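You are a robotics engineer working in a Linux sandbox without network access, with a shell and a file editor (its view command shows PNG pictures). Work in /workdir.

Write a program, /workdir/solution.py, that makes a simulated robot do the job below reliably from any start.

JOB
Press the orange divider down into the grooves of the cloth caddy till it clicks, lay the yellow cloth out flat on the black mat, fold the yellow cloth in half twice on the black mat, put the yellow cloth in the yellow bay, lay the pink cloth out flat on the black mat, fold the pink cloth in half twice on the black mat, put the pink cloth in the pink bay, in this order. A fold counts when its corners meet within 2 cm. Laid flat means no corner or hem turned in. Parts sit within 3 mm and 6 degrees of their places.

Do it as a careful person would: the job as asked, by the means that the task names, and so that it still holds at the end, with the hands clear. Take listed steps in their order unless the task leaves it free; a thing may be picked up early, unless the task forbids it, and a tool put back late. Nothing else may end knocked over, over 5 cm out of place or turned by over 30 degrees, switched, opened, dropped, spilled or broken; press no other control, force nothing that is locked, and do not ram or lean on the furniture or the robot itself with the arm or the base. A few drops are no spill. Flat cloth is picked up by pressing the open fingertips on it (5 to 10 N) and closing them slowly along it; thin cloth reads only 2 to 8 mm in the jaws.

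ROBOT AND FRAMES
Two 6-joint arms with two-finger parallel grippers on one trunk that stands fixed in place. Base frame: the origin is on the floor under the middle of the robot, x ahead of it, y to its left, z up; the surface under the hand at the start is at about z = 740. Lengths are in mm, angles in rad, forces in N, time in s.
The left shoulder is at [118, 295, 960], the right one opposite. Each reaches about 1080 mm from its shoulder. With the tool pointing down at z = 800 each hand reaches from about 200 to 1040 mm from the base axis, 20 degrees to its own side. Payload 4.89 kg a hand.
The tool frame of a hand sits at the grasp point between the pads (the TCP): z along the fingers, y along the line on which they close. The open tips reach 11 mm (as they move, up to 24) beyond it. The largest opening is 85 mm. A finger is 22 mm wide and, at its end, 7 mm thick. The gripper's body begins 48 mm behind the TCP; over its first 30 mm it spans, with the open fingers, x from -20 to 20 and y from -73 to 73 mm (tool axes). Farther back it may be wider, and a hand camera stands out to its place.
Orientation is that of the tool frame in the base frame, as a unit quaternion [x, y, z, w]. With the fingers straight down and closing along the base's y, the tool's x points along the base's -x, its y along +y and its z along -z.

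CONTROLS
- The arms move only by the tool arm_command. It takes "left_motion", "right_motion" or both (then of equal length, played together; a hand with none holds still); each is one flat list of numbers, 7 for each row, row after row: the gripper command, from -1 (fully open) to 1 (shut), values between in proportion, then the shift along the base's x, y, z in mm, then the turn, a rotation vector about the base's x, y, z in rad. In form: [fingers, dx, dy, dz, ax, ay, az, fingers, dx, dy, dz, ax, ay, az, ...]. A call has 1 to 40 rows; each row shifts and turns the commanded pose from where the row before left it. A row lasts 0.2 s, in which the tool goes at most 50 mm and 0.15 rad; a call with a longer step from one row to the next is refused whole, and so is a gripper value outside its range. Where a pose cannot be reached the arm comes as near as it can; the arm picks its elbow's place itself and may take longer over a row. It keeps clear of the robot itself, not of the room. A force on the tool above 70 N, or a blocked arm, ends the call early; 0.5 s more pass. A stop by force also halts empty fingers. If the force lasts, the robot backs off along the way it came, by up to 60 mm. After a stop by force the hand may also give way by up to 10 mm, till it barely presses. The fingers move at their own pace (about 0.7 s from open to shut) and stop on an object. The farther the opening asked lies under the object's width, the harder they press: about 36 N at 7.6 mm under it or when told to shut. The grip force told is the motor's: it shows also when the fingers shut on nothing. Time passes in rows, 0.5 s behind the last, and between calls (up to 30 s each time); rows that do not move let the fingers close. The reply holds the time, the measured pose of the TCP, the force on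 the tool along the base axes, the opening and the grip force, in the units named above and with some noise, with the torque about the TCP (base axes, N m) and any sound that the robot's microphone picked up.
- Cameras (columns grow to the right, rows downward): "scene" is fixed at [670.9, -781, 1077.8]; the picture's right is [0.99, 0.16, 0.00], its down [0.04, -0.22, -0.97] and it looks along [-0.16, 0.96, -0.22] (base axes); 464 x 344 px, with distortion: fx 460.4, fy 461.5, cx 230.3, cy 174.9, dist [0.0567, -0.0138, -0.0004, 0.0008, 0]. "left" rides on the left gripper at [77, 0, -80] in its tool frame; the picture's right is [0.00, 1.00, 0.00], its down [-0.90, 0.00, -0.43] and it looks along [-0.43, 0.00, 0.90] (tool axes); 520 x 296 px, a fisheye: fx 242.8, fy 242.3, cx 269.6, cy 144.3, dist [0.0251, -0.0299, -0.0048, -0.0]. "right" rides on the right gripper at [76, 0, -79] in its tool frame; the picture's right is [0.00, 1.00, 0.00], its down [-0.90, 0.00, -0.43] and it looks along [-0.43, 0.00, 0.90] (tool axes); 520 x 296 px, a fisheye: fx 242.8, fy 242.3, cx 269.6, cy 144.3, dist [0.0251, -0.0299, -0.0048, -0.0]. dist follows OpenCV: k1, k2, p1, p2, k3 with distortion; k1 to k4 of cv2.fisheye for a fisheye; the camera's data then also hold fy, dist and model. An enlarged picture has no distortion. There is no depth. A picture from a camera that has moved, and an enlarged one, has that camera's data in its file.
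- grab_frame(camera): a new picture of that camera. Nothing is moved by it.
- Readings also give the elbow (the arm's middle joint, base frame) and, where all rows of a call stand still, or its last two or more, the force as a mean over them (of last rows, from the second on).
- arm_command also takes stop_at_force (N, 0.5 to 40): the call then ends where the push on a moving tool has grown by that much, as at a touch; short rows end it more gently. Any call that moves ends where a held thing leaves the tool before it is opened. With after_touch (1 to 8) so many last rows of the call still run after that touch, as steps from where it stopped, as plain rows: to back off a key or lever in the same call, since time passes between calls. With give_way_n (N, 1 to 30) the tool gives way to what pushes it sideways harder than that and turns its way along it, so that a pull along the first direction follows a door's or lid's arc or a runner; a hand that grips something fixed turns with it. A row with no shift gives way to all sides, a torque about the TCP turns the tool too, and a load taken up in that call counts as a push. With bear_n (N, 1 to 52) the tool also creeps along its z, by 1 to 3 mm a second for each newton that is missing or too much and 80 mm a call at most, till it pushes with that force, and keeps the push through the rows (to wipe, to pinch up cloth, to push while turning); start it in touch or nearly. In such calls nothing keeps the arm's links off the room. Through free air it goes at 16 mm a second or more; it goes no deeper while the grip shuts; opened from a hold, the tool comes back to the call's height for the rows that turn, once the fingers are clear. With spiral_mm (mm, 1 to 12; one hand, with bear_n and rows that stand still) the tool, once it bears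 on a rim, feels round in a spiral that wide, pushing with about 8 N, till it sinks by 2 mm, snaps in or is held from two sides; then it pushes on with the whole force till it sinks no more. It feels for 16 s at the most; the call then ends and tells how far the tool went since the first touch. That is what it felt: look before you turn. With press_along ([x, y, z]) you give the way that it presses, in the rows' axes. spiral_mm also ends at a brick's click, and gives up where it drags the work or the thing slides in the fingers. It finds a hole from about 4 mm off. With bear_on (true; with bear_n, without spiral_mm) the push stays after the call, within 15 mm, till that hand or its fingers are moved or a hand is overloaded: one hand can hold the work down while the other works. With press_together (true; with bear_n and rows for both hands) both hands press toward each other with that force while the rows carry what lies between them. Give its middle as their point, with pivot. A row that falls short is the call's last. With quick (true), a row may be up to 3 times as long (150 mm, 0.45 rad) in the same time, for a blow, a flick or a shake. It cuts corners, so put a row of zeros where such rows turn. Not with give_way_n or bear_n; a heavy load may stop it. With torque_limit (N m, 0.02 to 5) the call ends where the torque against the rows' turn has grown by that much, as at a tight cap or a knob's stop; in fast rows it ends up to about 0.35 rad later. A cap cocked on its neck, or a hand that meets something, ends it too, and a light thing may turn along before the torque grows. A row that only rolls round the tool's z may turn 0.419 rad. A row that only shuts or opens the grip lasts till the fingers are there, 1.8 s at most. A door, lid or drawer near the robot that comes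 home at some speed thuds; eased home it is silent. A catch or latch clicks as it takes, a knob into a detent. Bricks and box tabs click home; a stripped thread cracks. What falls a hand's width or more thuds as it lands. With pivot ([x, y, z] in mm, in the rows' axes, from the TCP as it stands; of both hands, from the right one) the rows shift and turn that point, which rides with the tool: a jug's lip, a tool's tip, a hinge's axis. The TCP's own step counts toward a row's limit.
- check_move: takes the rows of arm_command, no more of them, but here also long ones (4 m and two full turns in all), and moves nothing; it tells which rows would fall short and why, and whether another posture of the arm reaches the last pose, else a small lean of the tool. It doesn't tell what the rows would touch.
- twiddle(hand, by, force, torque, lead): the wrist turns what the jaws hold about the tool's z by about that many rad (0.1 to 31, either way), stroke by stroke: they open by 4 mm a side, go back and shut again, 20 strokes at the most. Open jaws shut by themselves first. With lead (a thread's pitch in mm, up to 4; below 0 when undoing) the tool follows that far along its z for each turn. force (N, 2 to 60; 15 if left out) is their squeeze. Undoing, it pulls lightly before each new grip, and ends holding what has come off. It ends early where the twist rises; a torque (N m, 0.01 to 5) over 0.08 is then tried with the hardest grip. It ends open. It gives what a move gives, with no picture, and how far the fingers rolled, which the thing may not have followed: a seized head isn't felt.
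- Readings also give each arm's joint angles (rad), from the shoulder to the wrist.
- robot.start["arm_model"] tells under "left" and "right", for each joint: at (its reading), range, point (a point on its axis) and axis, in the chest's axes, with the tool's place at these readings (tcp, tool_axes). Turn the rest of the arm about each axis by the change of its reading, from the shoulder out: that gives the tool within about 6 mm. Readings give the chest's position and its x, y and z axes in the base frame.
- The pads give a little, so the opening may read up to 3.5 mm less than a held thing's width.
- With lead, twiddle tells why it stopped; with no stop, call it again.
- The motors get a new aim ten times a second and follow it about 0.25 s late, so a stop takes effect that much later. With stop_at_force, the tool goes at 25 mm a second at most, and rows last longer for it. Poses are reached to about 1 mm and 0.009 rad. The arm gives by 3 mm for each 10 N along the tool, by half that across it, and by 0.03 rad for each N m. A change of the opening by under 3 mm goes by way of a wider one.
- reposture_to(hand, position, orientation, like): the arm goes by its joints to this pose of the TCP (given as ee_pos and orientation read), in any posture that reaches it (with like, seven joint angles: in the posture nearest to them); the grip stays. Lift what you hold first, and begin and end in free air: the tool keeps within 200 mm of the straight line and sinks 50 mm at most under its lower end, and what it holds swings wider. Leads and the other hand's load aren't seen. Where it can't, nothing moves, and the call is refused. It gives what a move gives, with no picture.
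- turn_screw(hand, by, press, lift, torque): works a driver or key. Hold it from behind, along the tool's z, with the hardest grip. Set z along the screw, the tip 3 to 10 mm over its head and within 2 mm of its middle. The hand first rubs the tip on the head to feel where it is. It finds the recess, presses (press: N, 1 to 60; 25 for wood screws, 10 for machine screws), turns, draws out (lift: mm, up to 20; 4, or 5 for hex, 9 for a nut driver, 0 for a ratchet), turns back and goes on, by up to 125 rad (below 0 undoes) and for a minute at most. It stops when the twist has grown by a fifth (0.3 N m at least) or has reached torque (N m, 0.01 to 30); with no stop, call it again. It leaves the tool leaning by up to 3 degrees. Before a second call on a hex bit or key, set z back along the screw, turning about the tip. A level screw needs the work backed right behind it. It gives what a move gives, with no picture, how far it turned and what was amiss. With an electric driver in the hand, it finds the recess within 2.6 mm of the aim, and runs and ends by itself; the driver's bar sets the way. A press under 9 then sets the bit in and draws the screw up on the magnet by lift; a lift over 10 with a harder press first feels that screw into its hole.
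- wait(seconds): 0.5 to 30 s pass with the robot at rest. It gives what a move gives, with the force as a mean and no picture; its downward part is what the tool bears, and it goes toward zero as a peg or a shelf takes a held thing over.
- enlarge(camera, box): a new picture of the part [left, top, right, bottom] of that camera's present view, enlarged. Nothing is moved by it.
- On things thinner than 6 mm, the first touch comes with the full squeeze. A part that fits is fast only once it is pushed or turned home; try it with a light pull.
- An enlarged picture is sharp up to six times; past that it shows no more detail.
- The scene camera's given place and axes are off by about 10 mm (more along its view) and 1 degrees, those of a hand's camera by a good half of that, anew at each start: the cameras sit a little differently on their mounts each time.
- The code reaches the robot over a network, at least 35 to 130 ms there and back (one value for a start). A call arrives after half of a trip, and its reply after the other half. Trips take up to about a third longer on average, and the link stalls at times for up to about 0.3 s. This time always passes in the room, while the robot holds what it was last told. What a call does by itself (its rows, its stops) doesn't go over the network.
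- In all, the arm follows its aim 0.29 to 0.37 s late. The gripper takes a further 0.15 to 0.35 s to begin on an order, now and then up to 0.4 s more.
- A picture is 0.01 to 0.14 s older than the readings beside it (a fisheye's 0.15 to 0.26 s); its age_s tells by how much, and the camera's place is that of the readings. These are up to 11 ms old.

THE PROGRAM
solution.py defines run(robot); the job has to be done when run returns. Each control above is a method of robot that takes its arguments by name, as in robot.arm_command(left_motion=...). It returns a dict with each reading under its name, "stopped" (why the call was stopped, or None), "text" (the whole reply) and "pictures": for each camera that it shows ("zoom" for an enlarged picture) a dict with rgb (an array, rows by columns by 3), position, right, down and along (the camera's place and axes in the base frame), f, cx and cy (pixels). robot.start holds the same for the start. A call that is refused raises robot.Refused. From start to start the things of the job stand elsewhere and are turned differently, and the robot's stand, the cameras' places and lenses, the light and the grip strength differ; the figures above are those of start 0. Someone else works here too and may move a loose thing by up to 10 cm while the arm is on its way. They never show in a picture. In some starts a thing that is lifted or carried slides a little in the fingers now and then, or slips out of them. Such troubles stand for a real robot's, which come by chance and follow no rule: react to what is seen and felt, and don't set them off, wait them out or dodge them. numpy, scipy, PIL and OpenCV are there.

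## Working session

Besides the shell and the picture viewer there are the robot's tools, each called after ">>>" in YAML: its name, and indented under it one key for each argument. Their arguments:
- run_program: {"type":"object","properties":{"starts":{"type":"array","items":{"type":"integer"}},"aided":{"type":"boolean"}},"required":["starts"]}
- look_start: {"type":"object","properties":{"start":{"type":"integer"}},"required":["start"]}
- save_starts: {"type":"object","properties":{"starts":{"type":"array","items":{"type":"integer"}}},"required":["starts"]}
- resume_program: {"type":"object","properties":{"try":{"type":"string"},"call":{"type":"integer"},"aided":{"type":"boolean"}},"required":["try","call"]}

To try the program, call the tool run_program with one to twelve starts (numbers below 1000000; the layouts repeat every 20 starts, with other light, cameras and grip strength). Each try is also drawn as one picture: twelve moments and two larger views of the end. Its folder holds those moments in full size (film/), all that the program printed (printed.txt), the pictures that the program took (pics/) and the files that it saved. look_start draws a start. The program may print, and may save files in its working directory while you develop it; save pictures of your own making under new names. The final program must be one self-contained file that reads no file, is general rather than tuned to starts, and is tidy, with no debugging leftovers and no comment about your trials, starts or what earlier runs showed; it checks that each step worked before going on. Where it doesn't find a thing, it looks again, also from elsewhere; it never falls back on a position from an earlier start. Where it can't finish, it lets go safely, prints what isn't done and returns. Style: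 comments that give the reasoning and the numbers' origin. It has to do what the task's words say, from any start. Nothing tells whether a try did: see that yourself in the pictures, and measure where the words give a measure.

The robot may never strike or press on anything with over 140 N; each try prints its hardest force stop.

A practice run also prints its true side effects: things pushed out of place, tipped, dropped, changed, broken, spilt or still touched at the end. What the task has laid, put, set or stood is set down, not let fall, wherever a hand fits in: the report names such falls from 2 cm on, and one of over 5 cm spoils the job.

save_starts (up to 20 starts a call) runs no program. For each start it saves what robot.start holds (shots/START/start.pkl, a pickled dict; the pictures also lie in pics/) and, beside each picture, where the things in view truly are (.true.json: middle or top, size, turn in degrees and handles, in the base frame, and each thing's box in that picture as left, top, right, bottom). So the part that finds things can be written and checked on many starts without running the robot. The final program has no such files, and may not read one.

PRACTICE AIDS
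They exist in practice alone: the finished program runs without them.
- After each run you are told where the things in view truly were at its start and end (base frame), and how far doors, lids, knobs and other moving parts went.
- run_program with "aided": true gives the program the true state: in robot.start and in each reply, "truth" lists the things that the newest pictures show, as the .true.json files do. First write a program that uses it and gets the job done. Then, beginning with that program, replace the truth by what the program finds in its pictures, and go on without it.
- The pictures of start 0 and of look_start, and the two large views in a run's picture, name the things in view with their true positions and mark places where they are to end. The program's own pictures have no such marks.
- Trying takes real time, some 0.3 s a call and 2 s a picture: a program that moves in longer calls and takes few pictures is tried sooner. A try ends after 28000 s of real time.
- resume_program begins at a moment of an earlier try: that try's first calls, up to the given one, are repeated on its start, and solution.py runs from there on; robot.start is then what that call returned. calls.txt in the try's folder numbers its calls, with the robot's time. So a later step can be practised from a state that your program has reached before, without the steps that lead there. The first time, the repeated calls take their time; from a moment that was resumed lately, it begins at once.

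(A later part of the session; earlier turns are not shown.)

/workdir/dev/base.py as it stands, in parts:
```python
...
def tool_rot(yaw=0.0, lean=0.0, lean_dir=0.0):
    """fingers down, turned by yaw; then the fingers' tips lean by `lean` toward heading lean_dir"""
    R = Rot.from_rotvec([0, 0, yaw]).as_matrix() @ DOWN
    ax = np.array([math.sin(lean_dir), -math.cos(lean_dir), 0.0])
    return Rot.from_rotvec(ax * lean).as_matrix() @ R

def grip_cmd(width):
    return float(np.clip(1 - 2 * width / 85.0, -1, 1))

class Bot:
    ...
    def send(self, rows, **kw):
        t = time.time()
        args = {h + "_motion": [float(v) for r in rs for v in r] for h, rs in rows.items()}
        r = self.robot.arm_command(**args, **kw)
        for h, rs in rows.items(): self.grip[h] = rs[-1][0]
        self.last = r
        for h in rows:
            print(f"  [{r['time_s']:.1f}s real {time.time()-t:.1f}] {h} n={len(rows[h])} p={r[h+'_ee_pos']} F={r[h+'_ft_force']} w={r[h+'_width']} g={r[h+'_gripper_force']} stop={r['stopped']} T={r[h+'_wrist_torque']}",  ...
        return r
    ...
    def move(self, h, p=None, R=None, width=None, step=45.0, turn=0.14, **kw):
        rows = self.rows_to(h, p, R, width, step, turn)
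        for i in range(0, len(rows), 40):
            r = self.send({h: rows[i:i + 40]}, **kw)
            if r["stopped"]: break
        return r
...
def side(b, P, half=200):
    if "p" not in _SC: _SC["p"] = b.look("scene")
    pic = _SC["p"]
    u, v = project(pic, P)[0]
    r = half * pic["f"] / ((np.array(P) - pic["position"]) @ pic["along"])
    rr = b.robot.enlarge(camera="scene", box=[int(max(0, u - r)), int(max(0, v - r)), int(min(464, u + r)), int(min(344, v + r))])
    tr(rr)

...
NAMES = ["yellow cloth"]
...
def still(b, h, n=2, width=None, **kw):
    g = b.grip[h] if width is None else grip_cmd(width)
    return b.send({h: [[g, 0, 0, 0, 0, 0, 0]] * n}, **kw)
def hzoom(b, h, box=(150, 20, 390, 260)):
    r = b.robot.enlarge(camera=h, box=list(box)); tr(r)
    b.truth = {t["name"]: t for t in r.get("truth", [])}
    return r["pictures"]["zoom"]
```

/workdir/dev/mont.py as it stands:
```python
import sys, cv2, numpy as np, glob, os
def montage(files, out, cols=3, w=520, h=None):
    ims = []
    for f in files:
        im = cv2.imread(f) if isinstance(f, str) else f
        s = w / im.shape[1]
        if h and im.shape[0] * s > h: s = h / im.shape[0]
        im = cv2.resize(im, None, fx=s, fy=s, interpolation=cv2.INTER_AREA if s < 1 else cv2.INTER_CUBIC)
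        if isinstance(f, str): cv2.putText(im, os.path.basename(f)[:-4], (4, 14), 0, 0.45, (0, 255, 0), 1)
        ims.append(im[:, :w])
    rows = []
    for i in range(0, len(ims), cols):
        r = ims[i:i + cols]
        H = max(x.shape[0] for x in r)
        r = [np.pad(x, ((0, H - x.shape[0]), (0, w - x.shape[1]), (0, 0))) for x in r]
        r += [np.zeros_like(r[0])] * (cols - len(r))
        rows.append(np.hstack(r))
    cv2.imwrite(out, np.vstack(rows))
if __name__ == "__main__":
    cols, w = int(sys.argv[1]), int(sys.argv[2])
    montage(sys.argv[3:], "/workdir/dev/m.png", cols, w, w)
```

```bash
cd /workdir/dev; R=$(ls -d ../runs/* | tail -1); cut -c1-260 $R/printed.txt; python3 mont.py 4 400 $R/pics/*zoom.png
```

```text
  [2.1s real 2.0] right n=7 p=[620.2, -182.1, 898.8] F=[-0.5, -0.2, 0.0] w=50.5 g=0.0 stop=None T=[0.03, 0.05, 0.03] 
  [3.4s real 1.5] right n=3 p=[618.7, -179.9, 827.8] F=[0.4, 0.3, 0.3] w=50.5 g=0.1 stop=None T=[0.02, 0.02, -0.03] 
  [4.9s real 1.9] right n=1 p=[618.5, -179.6, 828.0] F=[-0.3, 0.0, 0.7] w=13.5 g=35.3 stop=None T=[0.01, 0.04, 0.03] 
  [6.0s real 1.7] right n=2 p=[618.5, -179.7, 828.0] F=[0.6, 0.6, -0.1] w=13.5 g=35.7 stop=None T=[0.0, 0.01, 0.02] 
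   TRUE {'name': 'handled divider', 'centre': [619.0, -180.0, 788.0], 'size': [188.0, 14.0, 89.0], 'yaw': 3.0, 'tilt': 1, 'foot_top_z': [744.0, 833.0]}
   TRUE {'name': 'cloth caddy', 'centre': [730.0, 0.0, 760.0], 'size': [198.0, 396.0, 40.0], 'yaw': -90.0, 'tilt': 0, 'foot_top_z': [740.0, 780.0]}
  [7.7s real 2.2] right n=4 p=[620.6, -181.4, 862.0] F=[-0.2, 1.1, -0.2] w=13.5 g=36.0 stop=None T=[-0.01, -0.02, 0.03] 
  [8.8s real 1.6] right n=2 p=[618.5, -181.6, 900.0] F=[0.7, 0.5, -1.0] w=13.5 g=35.3 stop=None T=[-0.01, -0.02, 0.0] 
  [12.7s real 6.1] right n=16 p=[732.5, 0.9, 899.9] F=[-0.1, -0.8, -0.1] w=13.5 g=35.9 stop=None T=[0.0, 0.01, 0.01] 
  [13.8s real 2.4] right n=2 p=[729.7, 0.5, 870.5] F=[-0.2, -0.2, -1.4] w=13.5 g=35.6 stop=None T=[-0.03, 0.02, 0.02] 
   TRUE {'name': 'handled divider', 'centre': [730.0, 1.0, 831.0], 'size': [188.0, 14.0, 89.0], 'yaw': 90.0, 'tilt': 0, 'foot_top_z': [787.0, 876.0]}
   TRUE {'name': 'cloth caddy', 'centre': [730.0, 0.0, 760.0], 'size': [198.0, 396.0, 40.0], 'yaw': -90.0, 'tilt': 0, 'foot_top_z': [740.0, 780.0]}
   TRUE {'name': 'handled divider', 'centre': [730.0, 1.0, 831.0], 'size': [188.0, 14.0, 89.0], 'yaw': 90.0, 'tilt': 0, 'foot_top_z': [787.0, 876.0]}
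   TRUE {'name': 'cloth caddy', 'centre': [730.0, 0.0, 760.0], 'size': [198.0, 396.0, 40.0], 'yaw': -90.0, 'tilt': 0, 'foot_top_z': [740.0, 780.0]}
  [18.1s real 6.1] right n=17 p=[730.5, -0.8, 829.2] F=[-1.0, 0.1, 1.1] w=13.5 g=36.1 stop=stopped in row 17 (right hand): the force on the tool changed by as much as was asked; the commanded pose now lies on the row's line, as far along as the tool got T=[0.1
   TRUE {'name': 'handled divider', 'centre': [730.0, 0.0, 790.0], 'size': [188.0, 14.0, 89.0], 'yaw': 90.0, 'tilt': 0, 'foot_top_z': [745.0, 835.0]}
   TRUE {'name': 'cloth caddy', 'centre': [730.0, -1.0, 760.0], 'size': [198.0, 396.0, 40.0], 'yaw': -90.0, 'tilt': 0, 'foot_top_z': [740.0, 780.0]}
  [20.2s real 3.1] right n=6 p=[730.6, -0.9, 828.8] F=[-2.0, -2.4, 9.5] w=13.5 g=35.9 stop=None T=[0.15, 0.07, -0.04] 
   TRUE {'name': 'handled divider', 'centre': [730.0, 0.0, 790.0], 'size': [188.0, 14.0, 89.0], 'yaw': 90.0, 'tilt': 0, 'foot_top_z': [745.0, 834.0]}
   TRUE {'name': 'cloth caddy', 'centre': [730.0, -1.0, 760.0], 'size': [198.0, 396.0, 40.0], 'yaw': -90.0, 'tilt': 0, 'foot_top_z': [740.0, 780.0]}
  [22.2s real 3.2] right n=6 p=[730.6, -0.9, 828.7] F=[-0.5, -1.5, 15.6] w=13.5 g=35.5 stop=None T=[0.09, 0.12, 0.0] 
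   TRUE {'name': 'handled divider', 'centre': [730.0, 0.0, 790.0], 'size': [188.0, 14.0, 89.0], 'yaw': 90.0, 'tilt': 0, 'foot_top_z': [745.0, 834.0]}
   TRUE {'name': 'cloth caddy', 'centre': [730.0, -1.0, 760.0], 'size': [198.0, 396.0, 40.0], 'yaw': -90.0, 'tilt': 0, 'foot_top_z': [740.0, 780.0]}
  [24.2s real 3.2] right n=6 p=[730.7, -0.7, 828.5] F=[-1.5, -1.2, 18.5] w=13.5 g=35.3 stop=None T=[0.01, 0.14, -0.03] 
   TRUE {'name': 'handled divider', 'centre': [731.0, 0.0, 789.0], 'size': [188.0, 14.0, 89.0], 'yaw': 90.0, 'tilt': 0, 'foot_top_z': [744.0, 834.0]}
   TRUE {'name': 'cloth caddy', 'centre': [730.0, -1.0, 760.0], 'size': [198.0, 396.0, 40.0], 'yaw': -90.0, 'tilt': 0, 'foot_top_z': [740.0, 780.0]}
  [26.4s real 2.8] right n=6 p=[730.5, -1.2, 827.8] F=[-4.9, -2.9, 24.3] w=13.5 g=36.2 stop=None T=[0.07, 0.04, -0.02] {'heard': 'snap'}
   TRUE {'name': 'handled divider', 'centre': [730.0, -1.0, 789.0], 'size': [188.0, 14.0, 89.0], 'yaw': 90.0, 'tilt': 0, 'foot_top_z': [744.0, 833.0]}
   TRUE {'name': 'cloth caddy', 'centre': [730.0, -1.0, 760.0], 'size': [198.0, 396.0, 40.0], 'yaw': -90.0, 'tilt': 0, 'foot_top_z': [740.0, 780.0]}
  [28.4s real 2.7] right n=6 p=[730.6, -1.1, 827.8] F=[-6.8, -4.1, 28.9] w=13.5 g=35.9 stop=None T=[0.07, 0.11, -0.05] 
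   TRUE {'name': 'handled divider', 'centre': [730.0, 0.0, 789.0], 'size': [188.0, 14.0, 89.0], 'yaw': 90.0, 'tilt': 0, 'foot_top_z': [744.0, 833.0]}
   TRUE {'name': 'cloth caddy', 'centre': [730.0, 0.0, 760.0], 'size': [198.0, 396.0, 40.0], 'yaw': -90.0, 'tilt': 0, 'foot_top_z': [740.0, 780.0]}
time_s: 28.4
left_ee_pos: [435.8, 448.0, 1048.5]
left_orientation: [0.0, 1.0, 0.0, 0.0]
left_ft_force: [0.5, -0.4, 0.9]
left_mean force: [-0.04, -0.01, -0.1]
left_wrist_torque: [-0.03, 0.01, -0.02]
left_width: 85.0
left_gripper_force: 0.0
left_joint angles: [-0.436, -0.316, 0.0, 2.077, 1.761, 1.571, -0.436]
left_elbow: [-54.9, 356.4, 1364.7]
right_ee_pos: [730.6, -1.1, 827.8]
right_orientation: [0.708, -0.706, -0.001, -0.001]
right_ft_force: [-6.8, -4.1, 28.9]
right_mean force: [-6.96, -4.28, 28.38]
right_wrist_torque: [0.07, 0.11, -0.05]
right_width: 13.5
right_gripper_force: 35.9
right_joint angles: [0.387, 0.867, 0.0, 1.138, 2.007, 1.569, -1.185]
right_elbow: [355.2, -292.4, 1234.3]
right joints allow a turn about the tool's z of: [4.189, -1.745]
chest position: [-0.8, 0.1, 960.1]
chest axes: [[1.0, 0.0, 0.0009], [0.0, 1.0, 0.0001], [-0.0009, -0.0001, 1.0]]
  [30.7s real 2.2] right n=1 p=[730.9, -1.1, 827.9] F=[0.0, -0.1, 0.3] w=50.3 g=0.1 stop=None T=[0.0, 0.02, 0.02] 
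  [31.8s real 1.0] right n=2 p=[730.2, 0.6, 884.5] F=[0.1, 1.2, 0.4] w=50.3 g=0.0 stop=None T=[-0.01, -0.01, 0.03] 
   TRUE {'name': 'handled divider', 'centre': [731.0, 0.0, 789.0], 'size': [188.0, 14.0, 89.0], 'yaw': 90.0, 'tilt': 0, 'foot_top_z': [744.0, 833.0]}
   TRUE {'name': 'cloth caddy', 'centre': [731.0, 0.0, 760.0], 'size': [198.0, 396.0, 40.0], 'yaw': -90.0, 'tilt': 0, 'foot_top_z': [740.0, 780.0]}
  [35.1s real 3.5] right n=8 p=[499.6, -249.4, 1000.1] F=[-0.2, 0.7, -0.5] w=50.3 g=0.0 stop=None T=[-0.03, 0.0, -0.01] 
  [37.2s real 3.0] left n=7 p=[567.4, 582.0, 821.3] F=[-0.2, -0.6, 0.5] w=30.3 g=0.0 stop=None T=[0.01, 0.02, 0.01] 
  [38.5s real 1.9] left n=3 p=[569.6, 582.7, 773.6] F=[0.4, 0.5, 0.5] w=30.3 g=0.1 stop=None T=[-0.03, 0.0, -0.01] 
   TRUE yellow cloth [[554, 775, 747], [554, 568, 744], [705, 582, 741], [712, 776, 741]] top 796.0 open 0.36 {'centre': [630.0, 671.0, 755.0]}
  [40.6s real 4.1] left n=10 p=[569.8, 583.9, 765.4] F=[0.6, -0.5, 0.5] w=30.3 g=0.1 stop=stopped in row 7 (left hand): the force on the tool changed by as much as was asked; the commanded pose now lies on the row's line, as far along as the tool got T=[0.03, 
  [42.1s real 3.9] left n=4 p=[569.7, 584.0, 765.0] F=[1.2, -0.1, 7.4] w=30.2 g=1.0 stop=None T=[0.08, 0.01, 0.0] 
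   TRUE yellow cloth [[554, 775, 747], [553, 568, 741], [705, 582, 741], [712, 776, 741]] top 796.0 open 0.36 {'centre': [630.0, 671.0, 755.0]}
  [46.1s real 13.1] left n=8 p=[569.6, 584.0, 765.7] F=[0.1, 0.3, 7.1] w=1.2 g=35.8 stop=None T=[-0.01, 0.0, 0.02] 
   TRUE yellow cloth [[553, 775, 747], [555, 564, 741], [709, 583, 741], [712, 776, 741]] top 793.0 open 0.37 {'centre': [628.0, 670.0, 755.0]}
  [47.8s real 11.3] left n=4 p=[568.4, 582.7, 797.2] F=[0.1, 0.7, 0.5] w=1.2 g=36.0 stop=None T=[-0.01, 0.02, 0.02] 
   TRUE yellow cloth [[553, 775, 747], [538, 562, 743], [712, 584, 741], [712, 776, 741]] top 805.0 open 0.39 {'centre': [626.0, 669.0, 756.0]}
   TRUE yellow cloth [[553, 775, 747], [538, 562, 743], [712, 584, 741], [712, 776, 741]] top 804.0 open 0.39 {'centre': [626.0, 669.0, 756.0]}
  [50.9s real 20.2] left n=11 p=[579.5, 399.3, 900.2] F=[0.2, 0.1, -0.1] w=1.2 g=36.0 stop=None T=[-0.06, 0.02, 0.0] 
   TRUE yellow cloth [[439, 584, 751], [581, 370, 786], [610, 389, 741], [731, 637, 741]] top 902.0 open 0.55 {'centre': [603.0, 500.0, 778.0]}
   TRUE yellow cloth [[439, 584, 751], [578, 366, 788], [609, 390, 741], [731, 637, 741]] top 902.0 open 0.55 {'centre': [603.0, 500.0, 778.0]}
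  [54.2s real 16.7] left n=12 p=[595.2, 197.0, 778.9] F=[0.5, -0.2, 0.2] w=1.2 g=35.8 stop=None T=[-0.02, -0.02, -0.01] 
   TRUE yellow cloth [[436, 454, 749], [546, 290, 743], [596, 336, 741], [730, 519, 741]] top 785.0 open 0.64 {'centre': [612.0, 362.0, 749.0]}
  [55.9s real 4.3] left n=1 p=[595.3, 197.3, 779.0] F=[0.2, 0.5, -0.6] w=40.0 g=0.1 stop=None T=[0.0, 0.01, 0.0] 
  [57.4s real 1.5] left n=4 p=[596.1, 194.0, 850.8] F=[-0.8, 0.2, 0.7] w=40.0 g=0.0 stop=None T=[0.02, 0.0, 0.0] 
  [59.5s real 1.5] left n=7 p=[679.5, 352.1, 1079.2] F=[-0.6, -1.5, -0.6] w=85.2 g=0.1 stop=None T=[0.02, -0.02, 0.03] 
   TRUE yellow cloth [[436, 454, 749], [545, 291, 743], [596, 336, 741], [730, 519, 741]] top 771.0 open 0.65 {'centre': [612.0, 361.0, 747.0]}
```

View /workdir/dev/m.png

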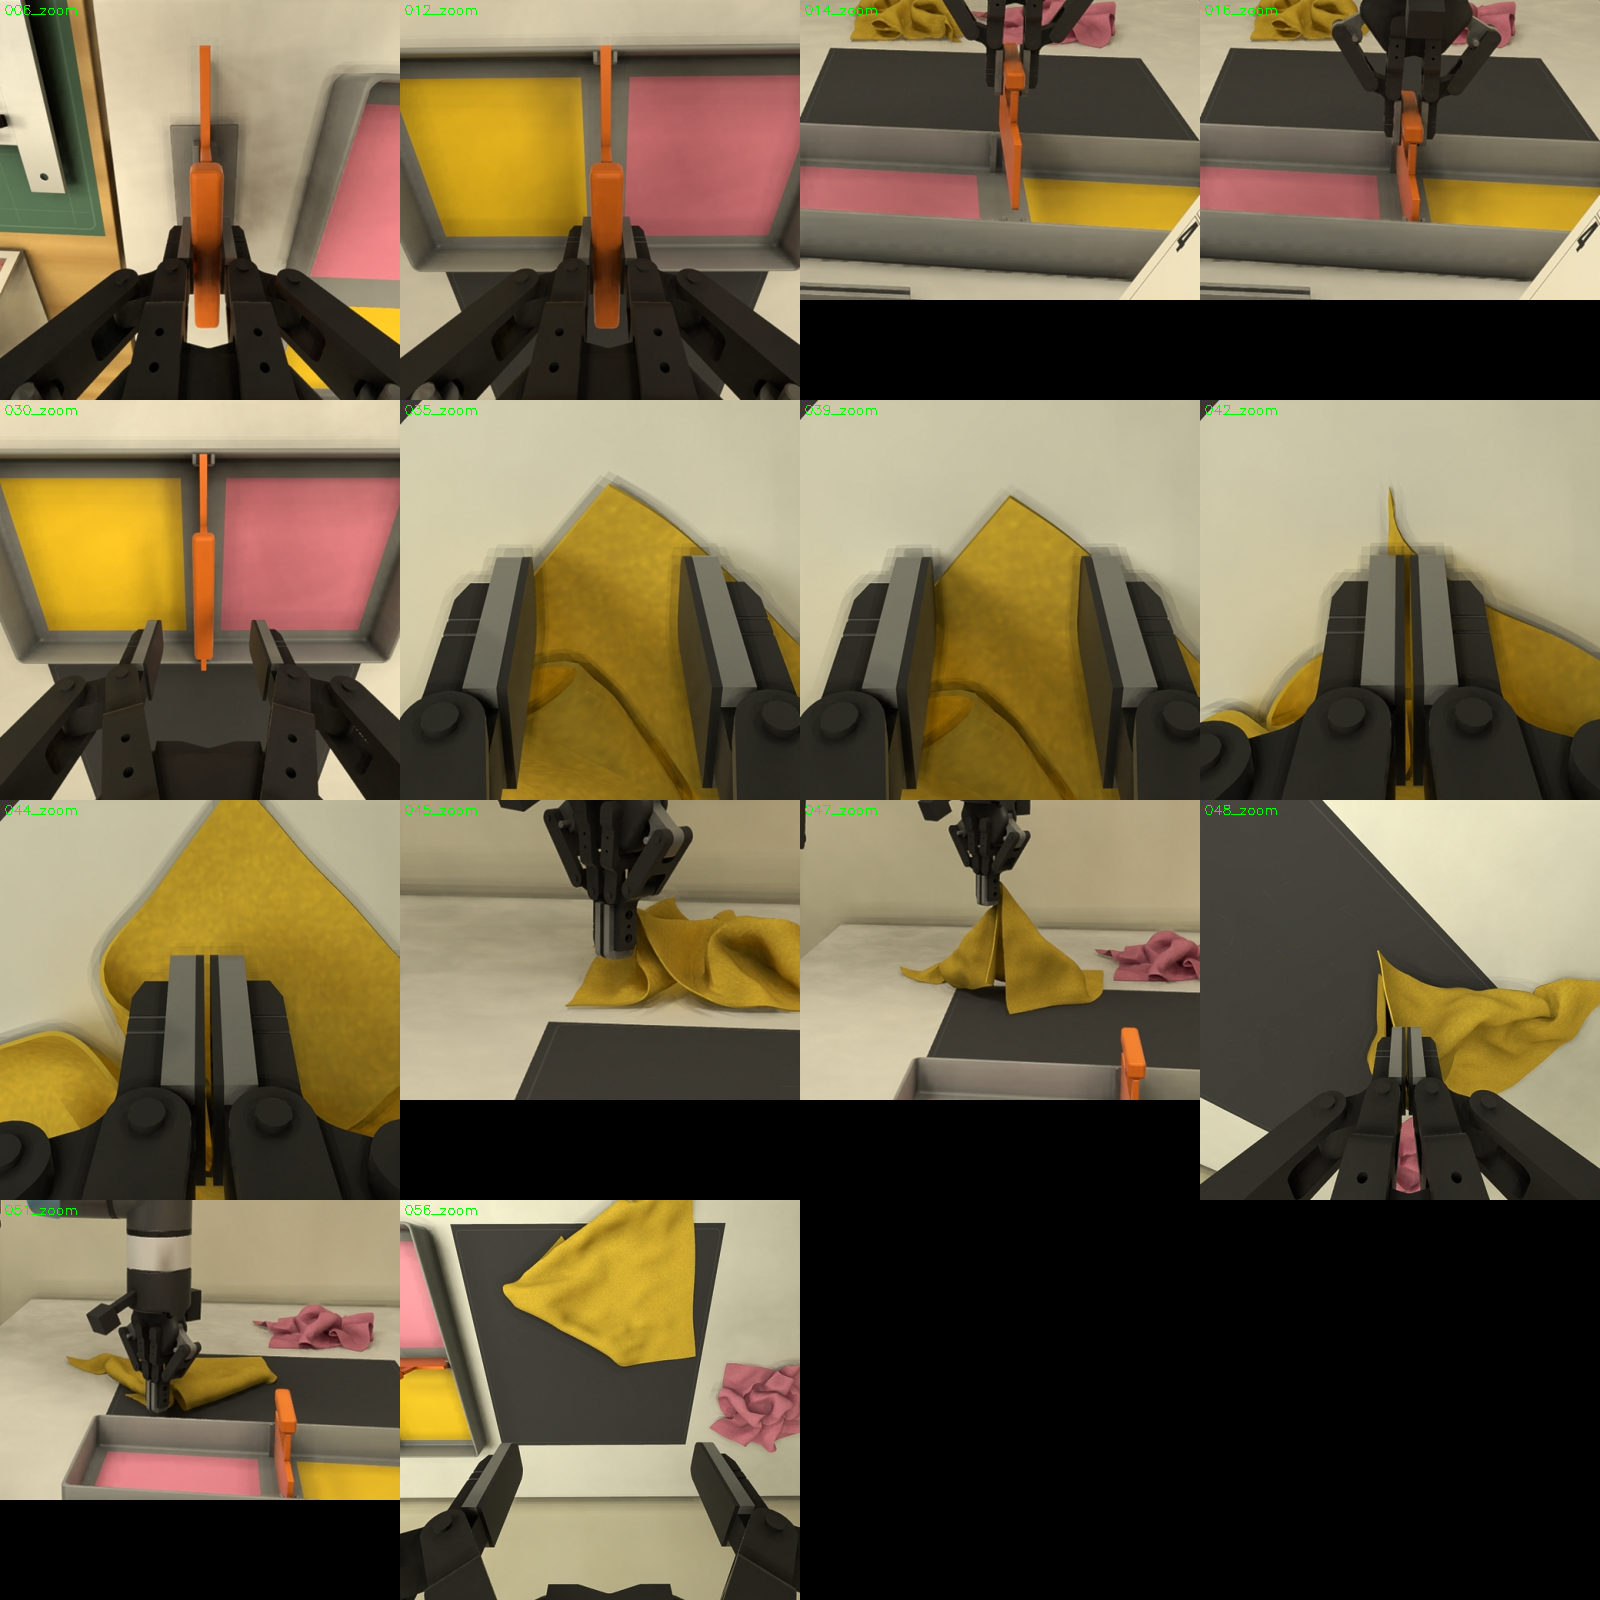

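```bash
cd /workdir/dev && which gcc cc g++ clang tcc; python3 - <<'EOF'
import pickle
L=[pickle.load(open(f'../shots/{s}/start.pkl','rb'))['left_ee_pos'] for s in range(20)]
s=open('base.py').read()
s+=f'''
def start_index(robot):
    return int(np.argmin(np.linalg.norm(np.array({L}) - robot.start["left_ee_pos"], axis=1)))
'''
s=s.replace("""stop={r['stopped']}""","""stop={(r['stopped'] or '')[:60]}""").replace("k.startswith(('left','right','chest'))","k.startswith(('left','right','chest','stopped'))")
open('base.py','w').write(s)
EOF
cat > e3.py <<'EOF'

def run(robot):
    b = Bot(robot)
    k = start_index(robot)
    NAMES[:] = ["pink cloth"]
    dist, w, turn = [(20, 30, 0), (12, 30, 0), (28, 40, 0), (20, 20, 0), (12, 30, -math.pi/2), (25, 24, -math.pi/2)][k]
    print("variant", dist, w, turn, time.time())
    for c, a in (((744, 578), math.radians(42)),):
        p = np.array(c) + dist * np.array([math.cos(a), math.sin(a)])
        R = tool_rot(a + turn)
        b.move("left", [*p, 830], R, w)
        b.move("left", [*p, 770], R, step=20)
        b.move("left", [*p, 755], R, step=2, stop_at_force=3)
        still(b, "left", 2, bear_n=7)
        hzoom(b, "left", (200, 120, 340, 260))
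        b.send({"left": [[grip_cmd(x), 0, 0, 0, 0, 0, 0] for x in list(np.arange(w - 4, 3, -4)) + [0, 0]]}, bear_n=7)
        hzoom(b, "left", (200, 120, 340, 260))
        b.move("left", [*p, 800], R, step=10)
        hzoom(b, "left", (200, 120, 340, 260))
        b.move("left", [p[0], p[1] - 100, 800], R, step=20)
        side(b, [p[0], p[1] - 100, 780], 100)
        b.move("left", [p[0], p[1] - 130, 768], R, step=10)
        still(b, "left", 1, 40)
        b.move("left", [p[0], p[1] - 130, 800], R, step=10)
        hzoom(b, "left", (200, 120, 340, 260))
    print("end", time.time())
EOF
cat base.py e3.py > ../solution.py
```

```text
which: no gcc in (/usr/local/sbin:/usr/local/bin:/usr/sbin:/usr/bin:/sbin:/bin)
which: no cc in (/usr/local/sbin:/usr/local/bin:/usr/sbin:/usr/bin:/sbin:/bin)
which: no g++ in (/usr/local/sbin:/usr/local/bin:/usr/sbin:/usr/bin:/sbin:/bin)
which: no clang in (/usr/local/sbin:/usr/local/bin:/usr/sbin:/usr/bin:/sbin:/bin)
which: no tcc in (/usr/local/sbin:/usr/local/bin:/usr/sbin:/usr/bin:/sbin:/bin)
```

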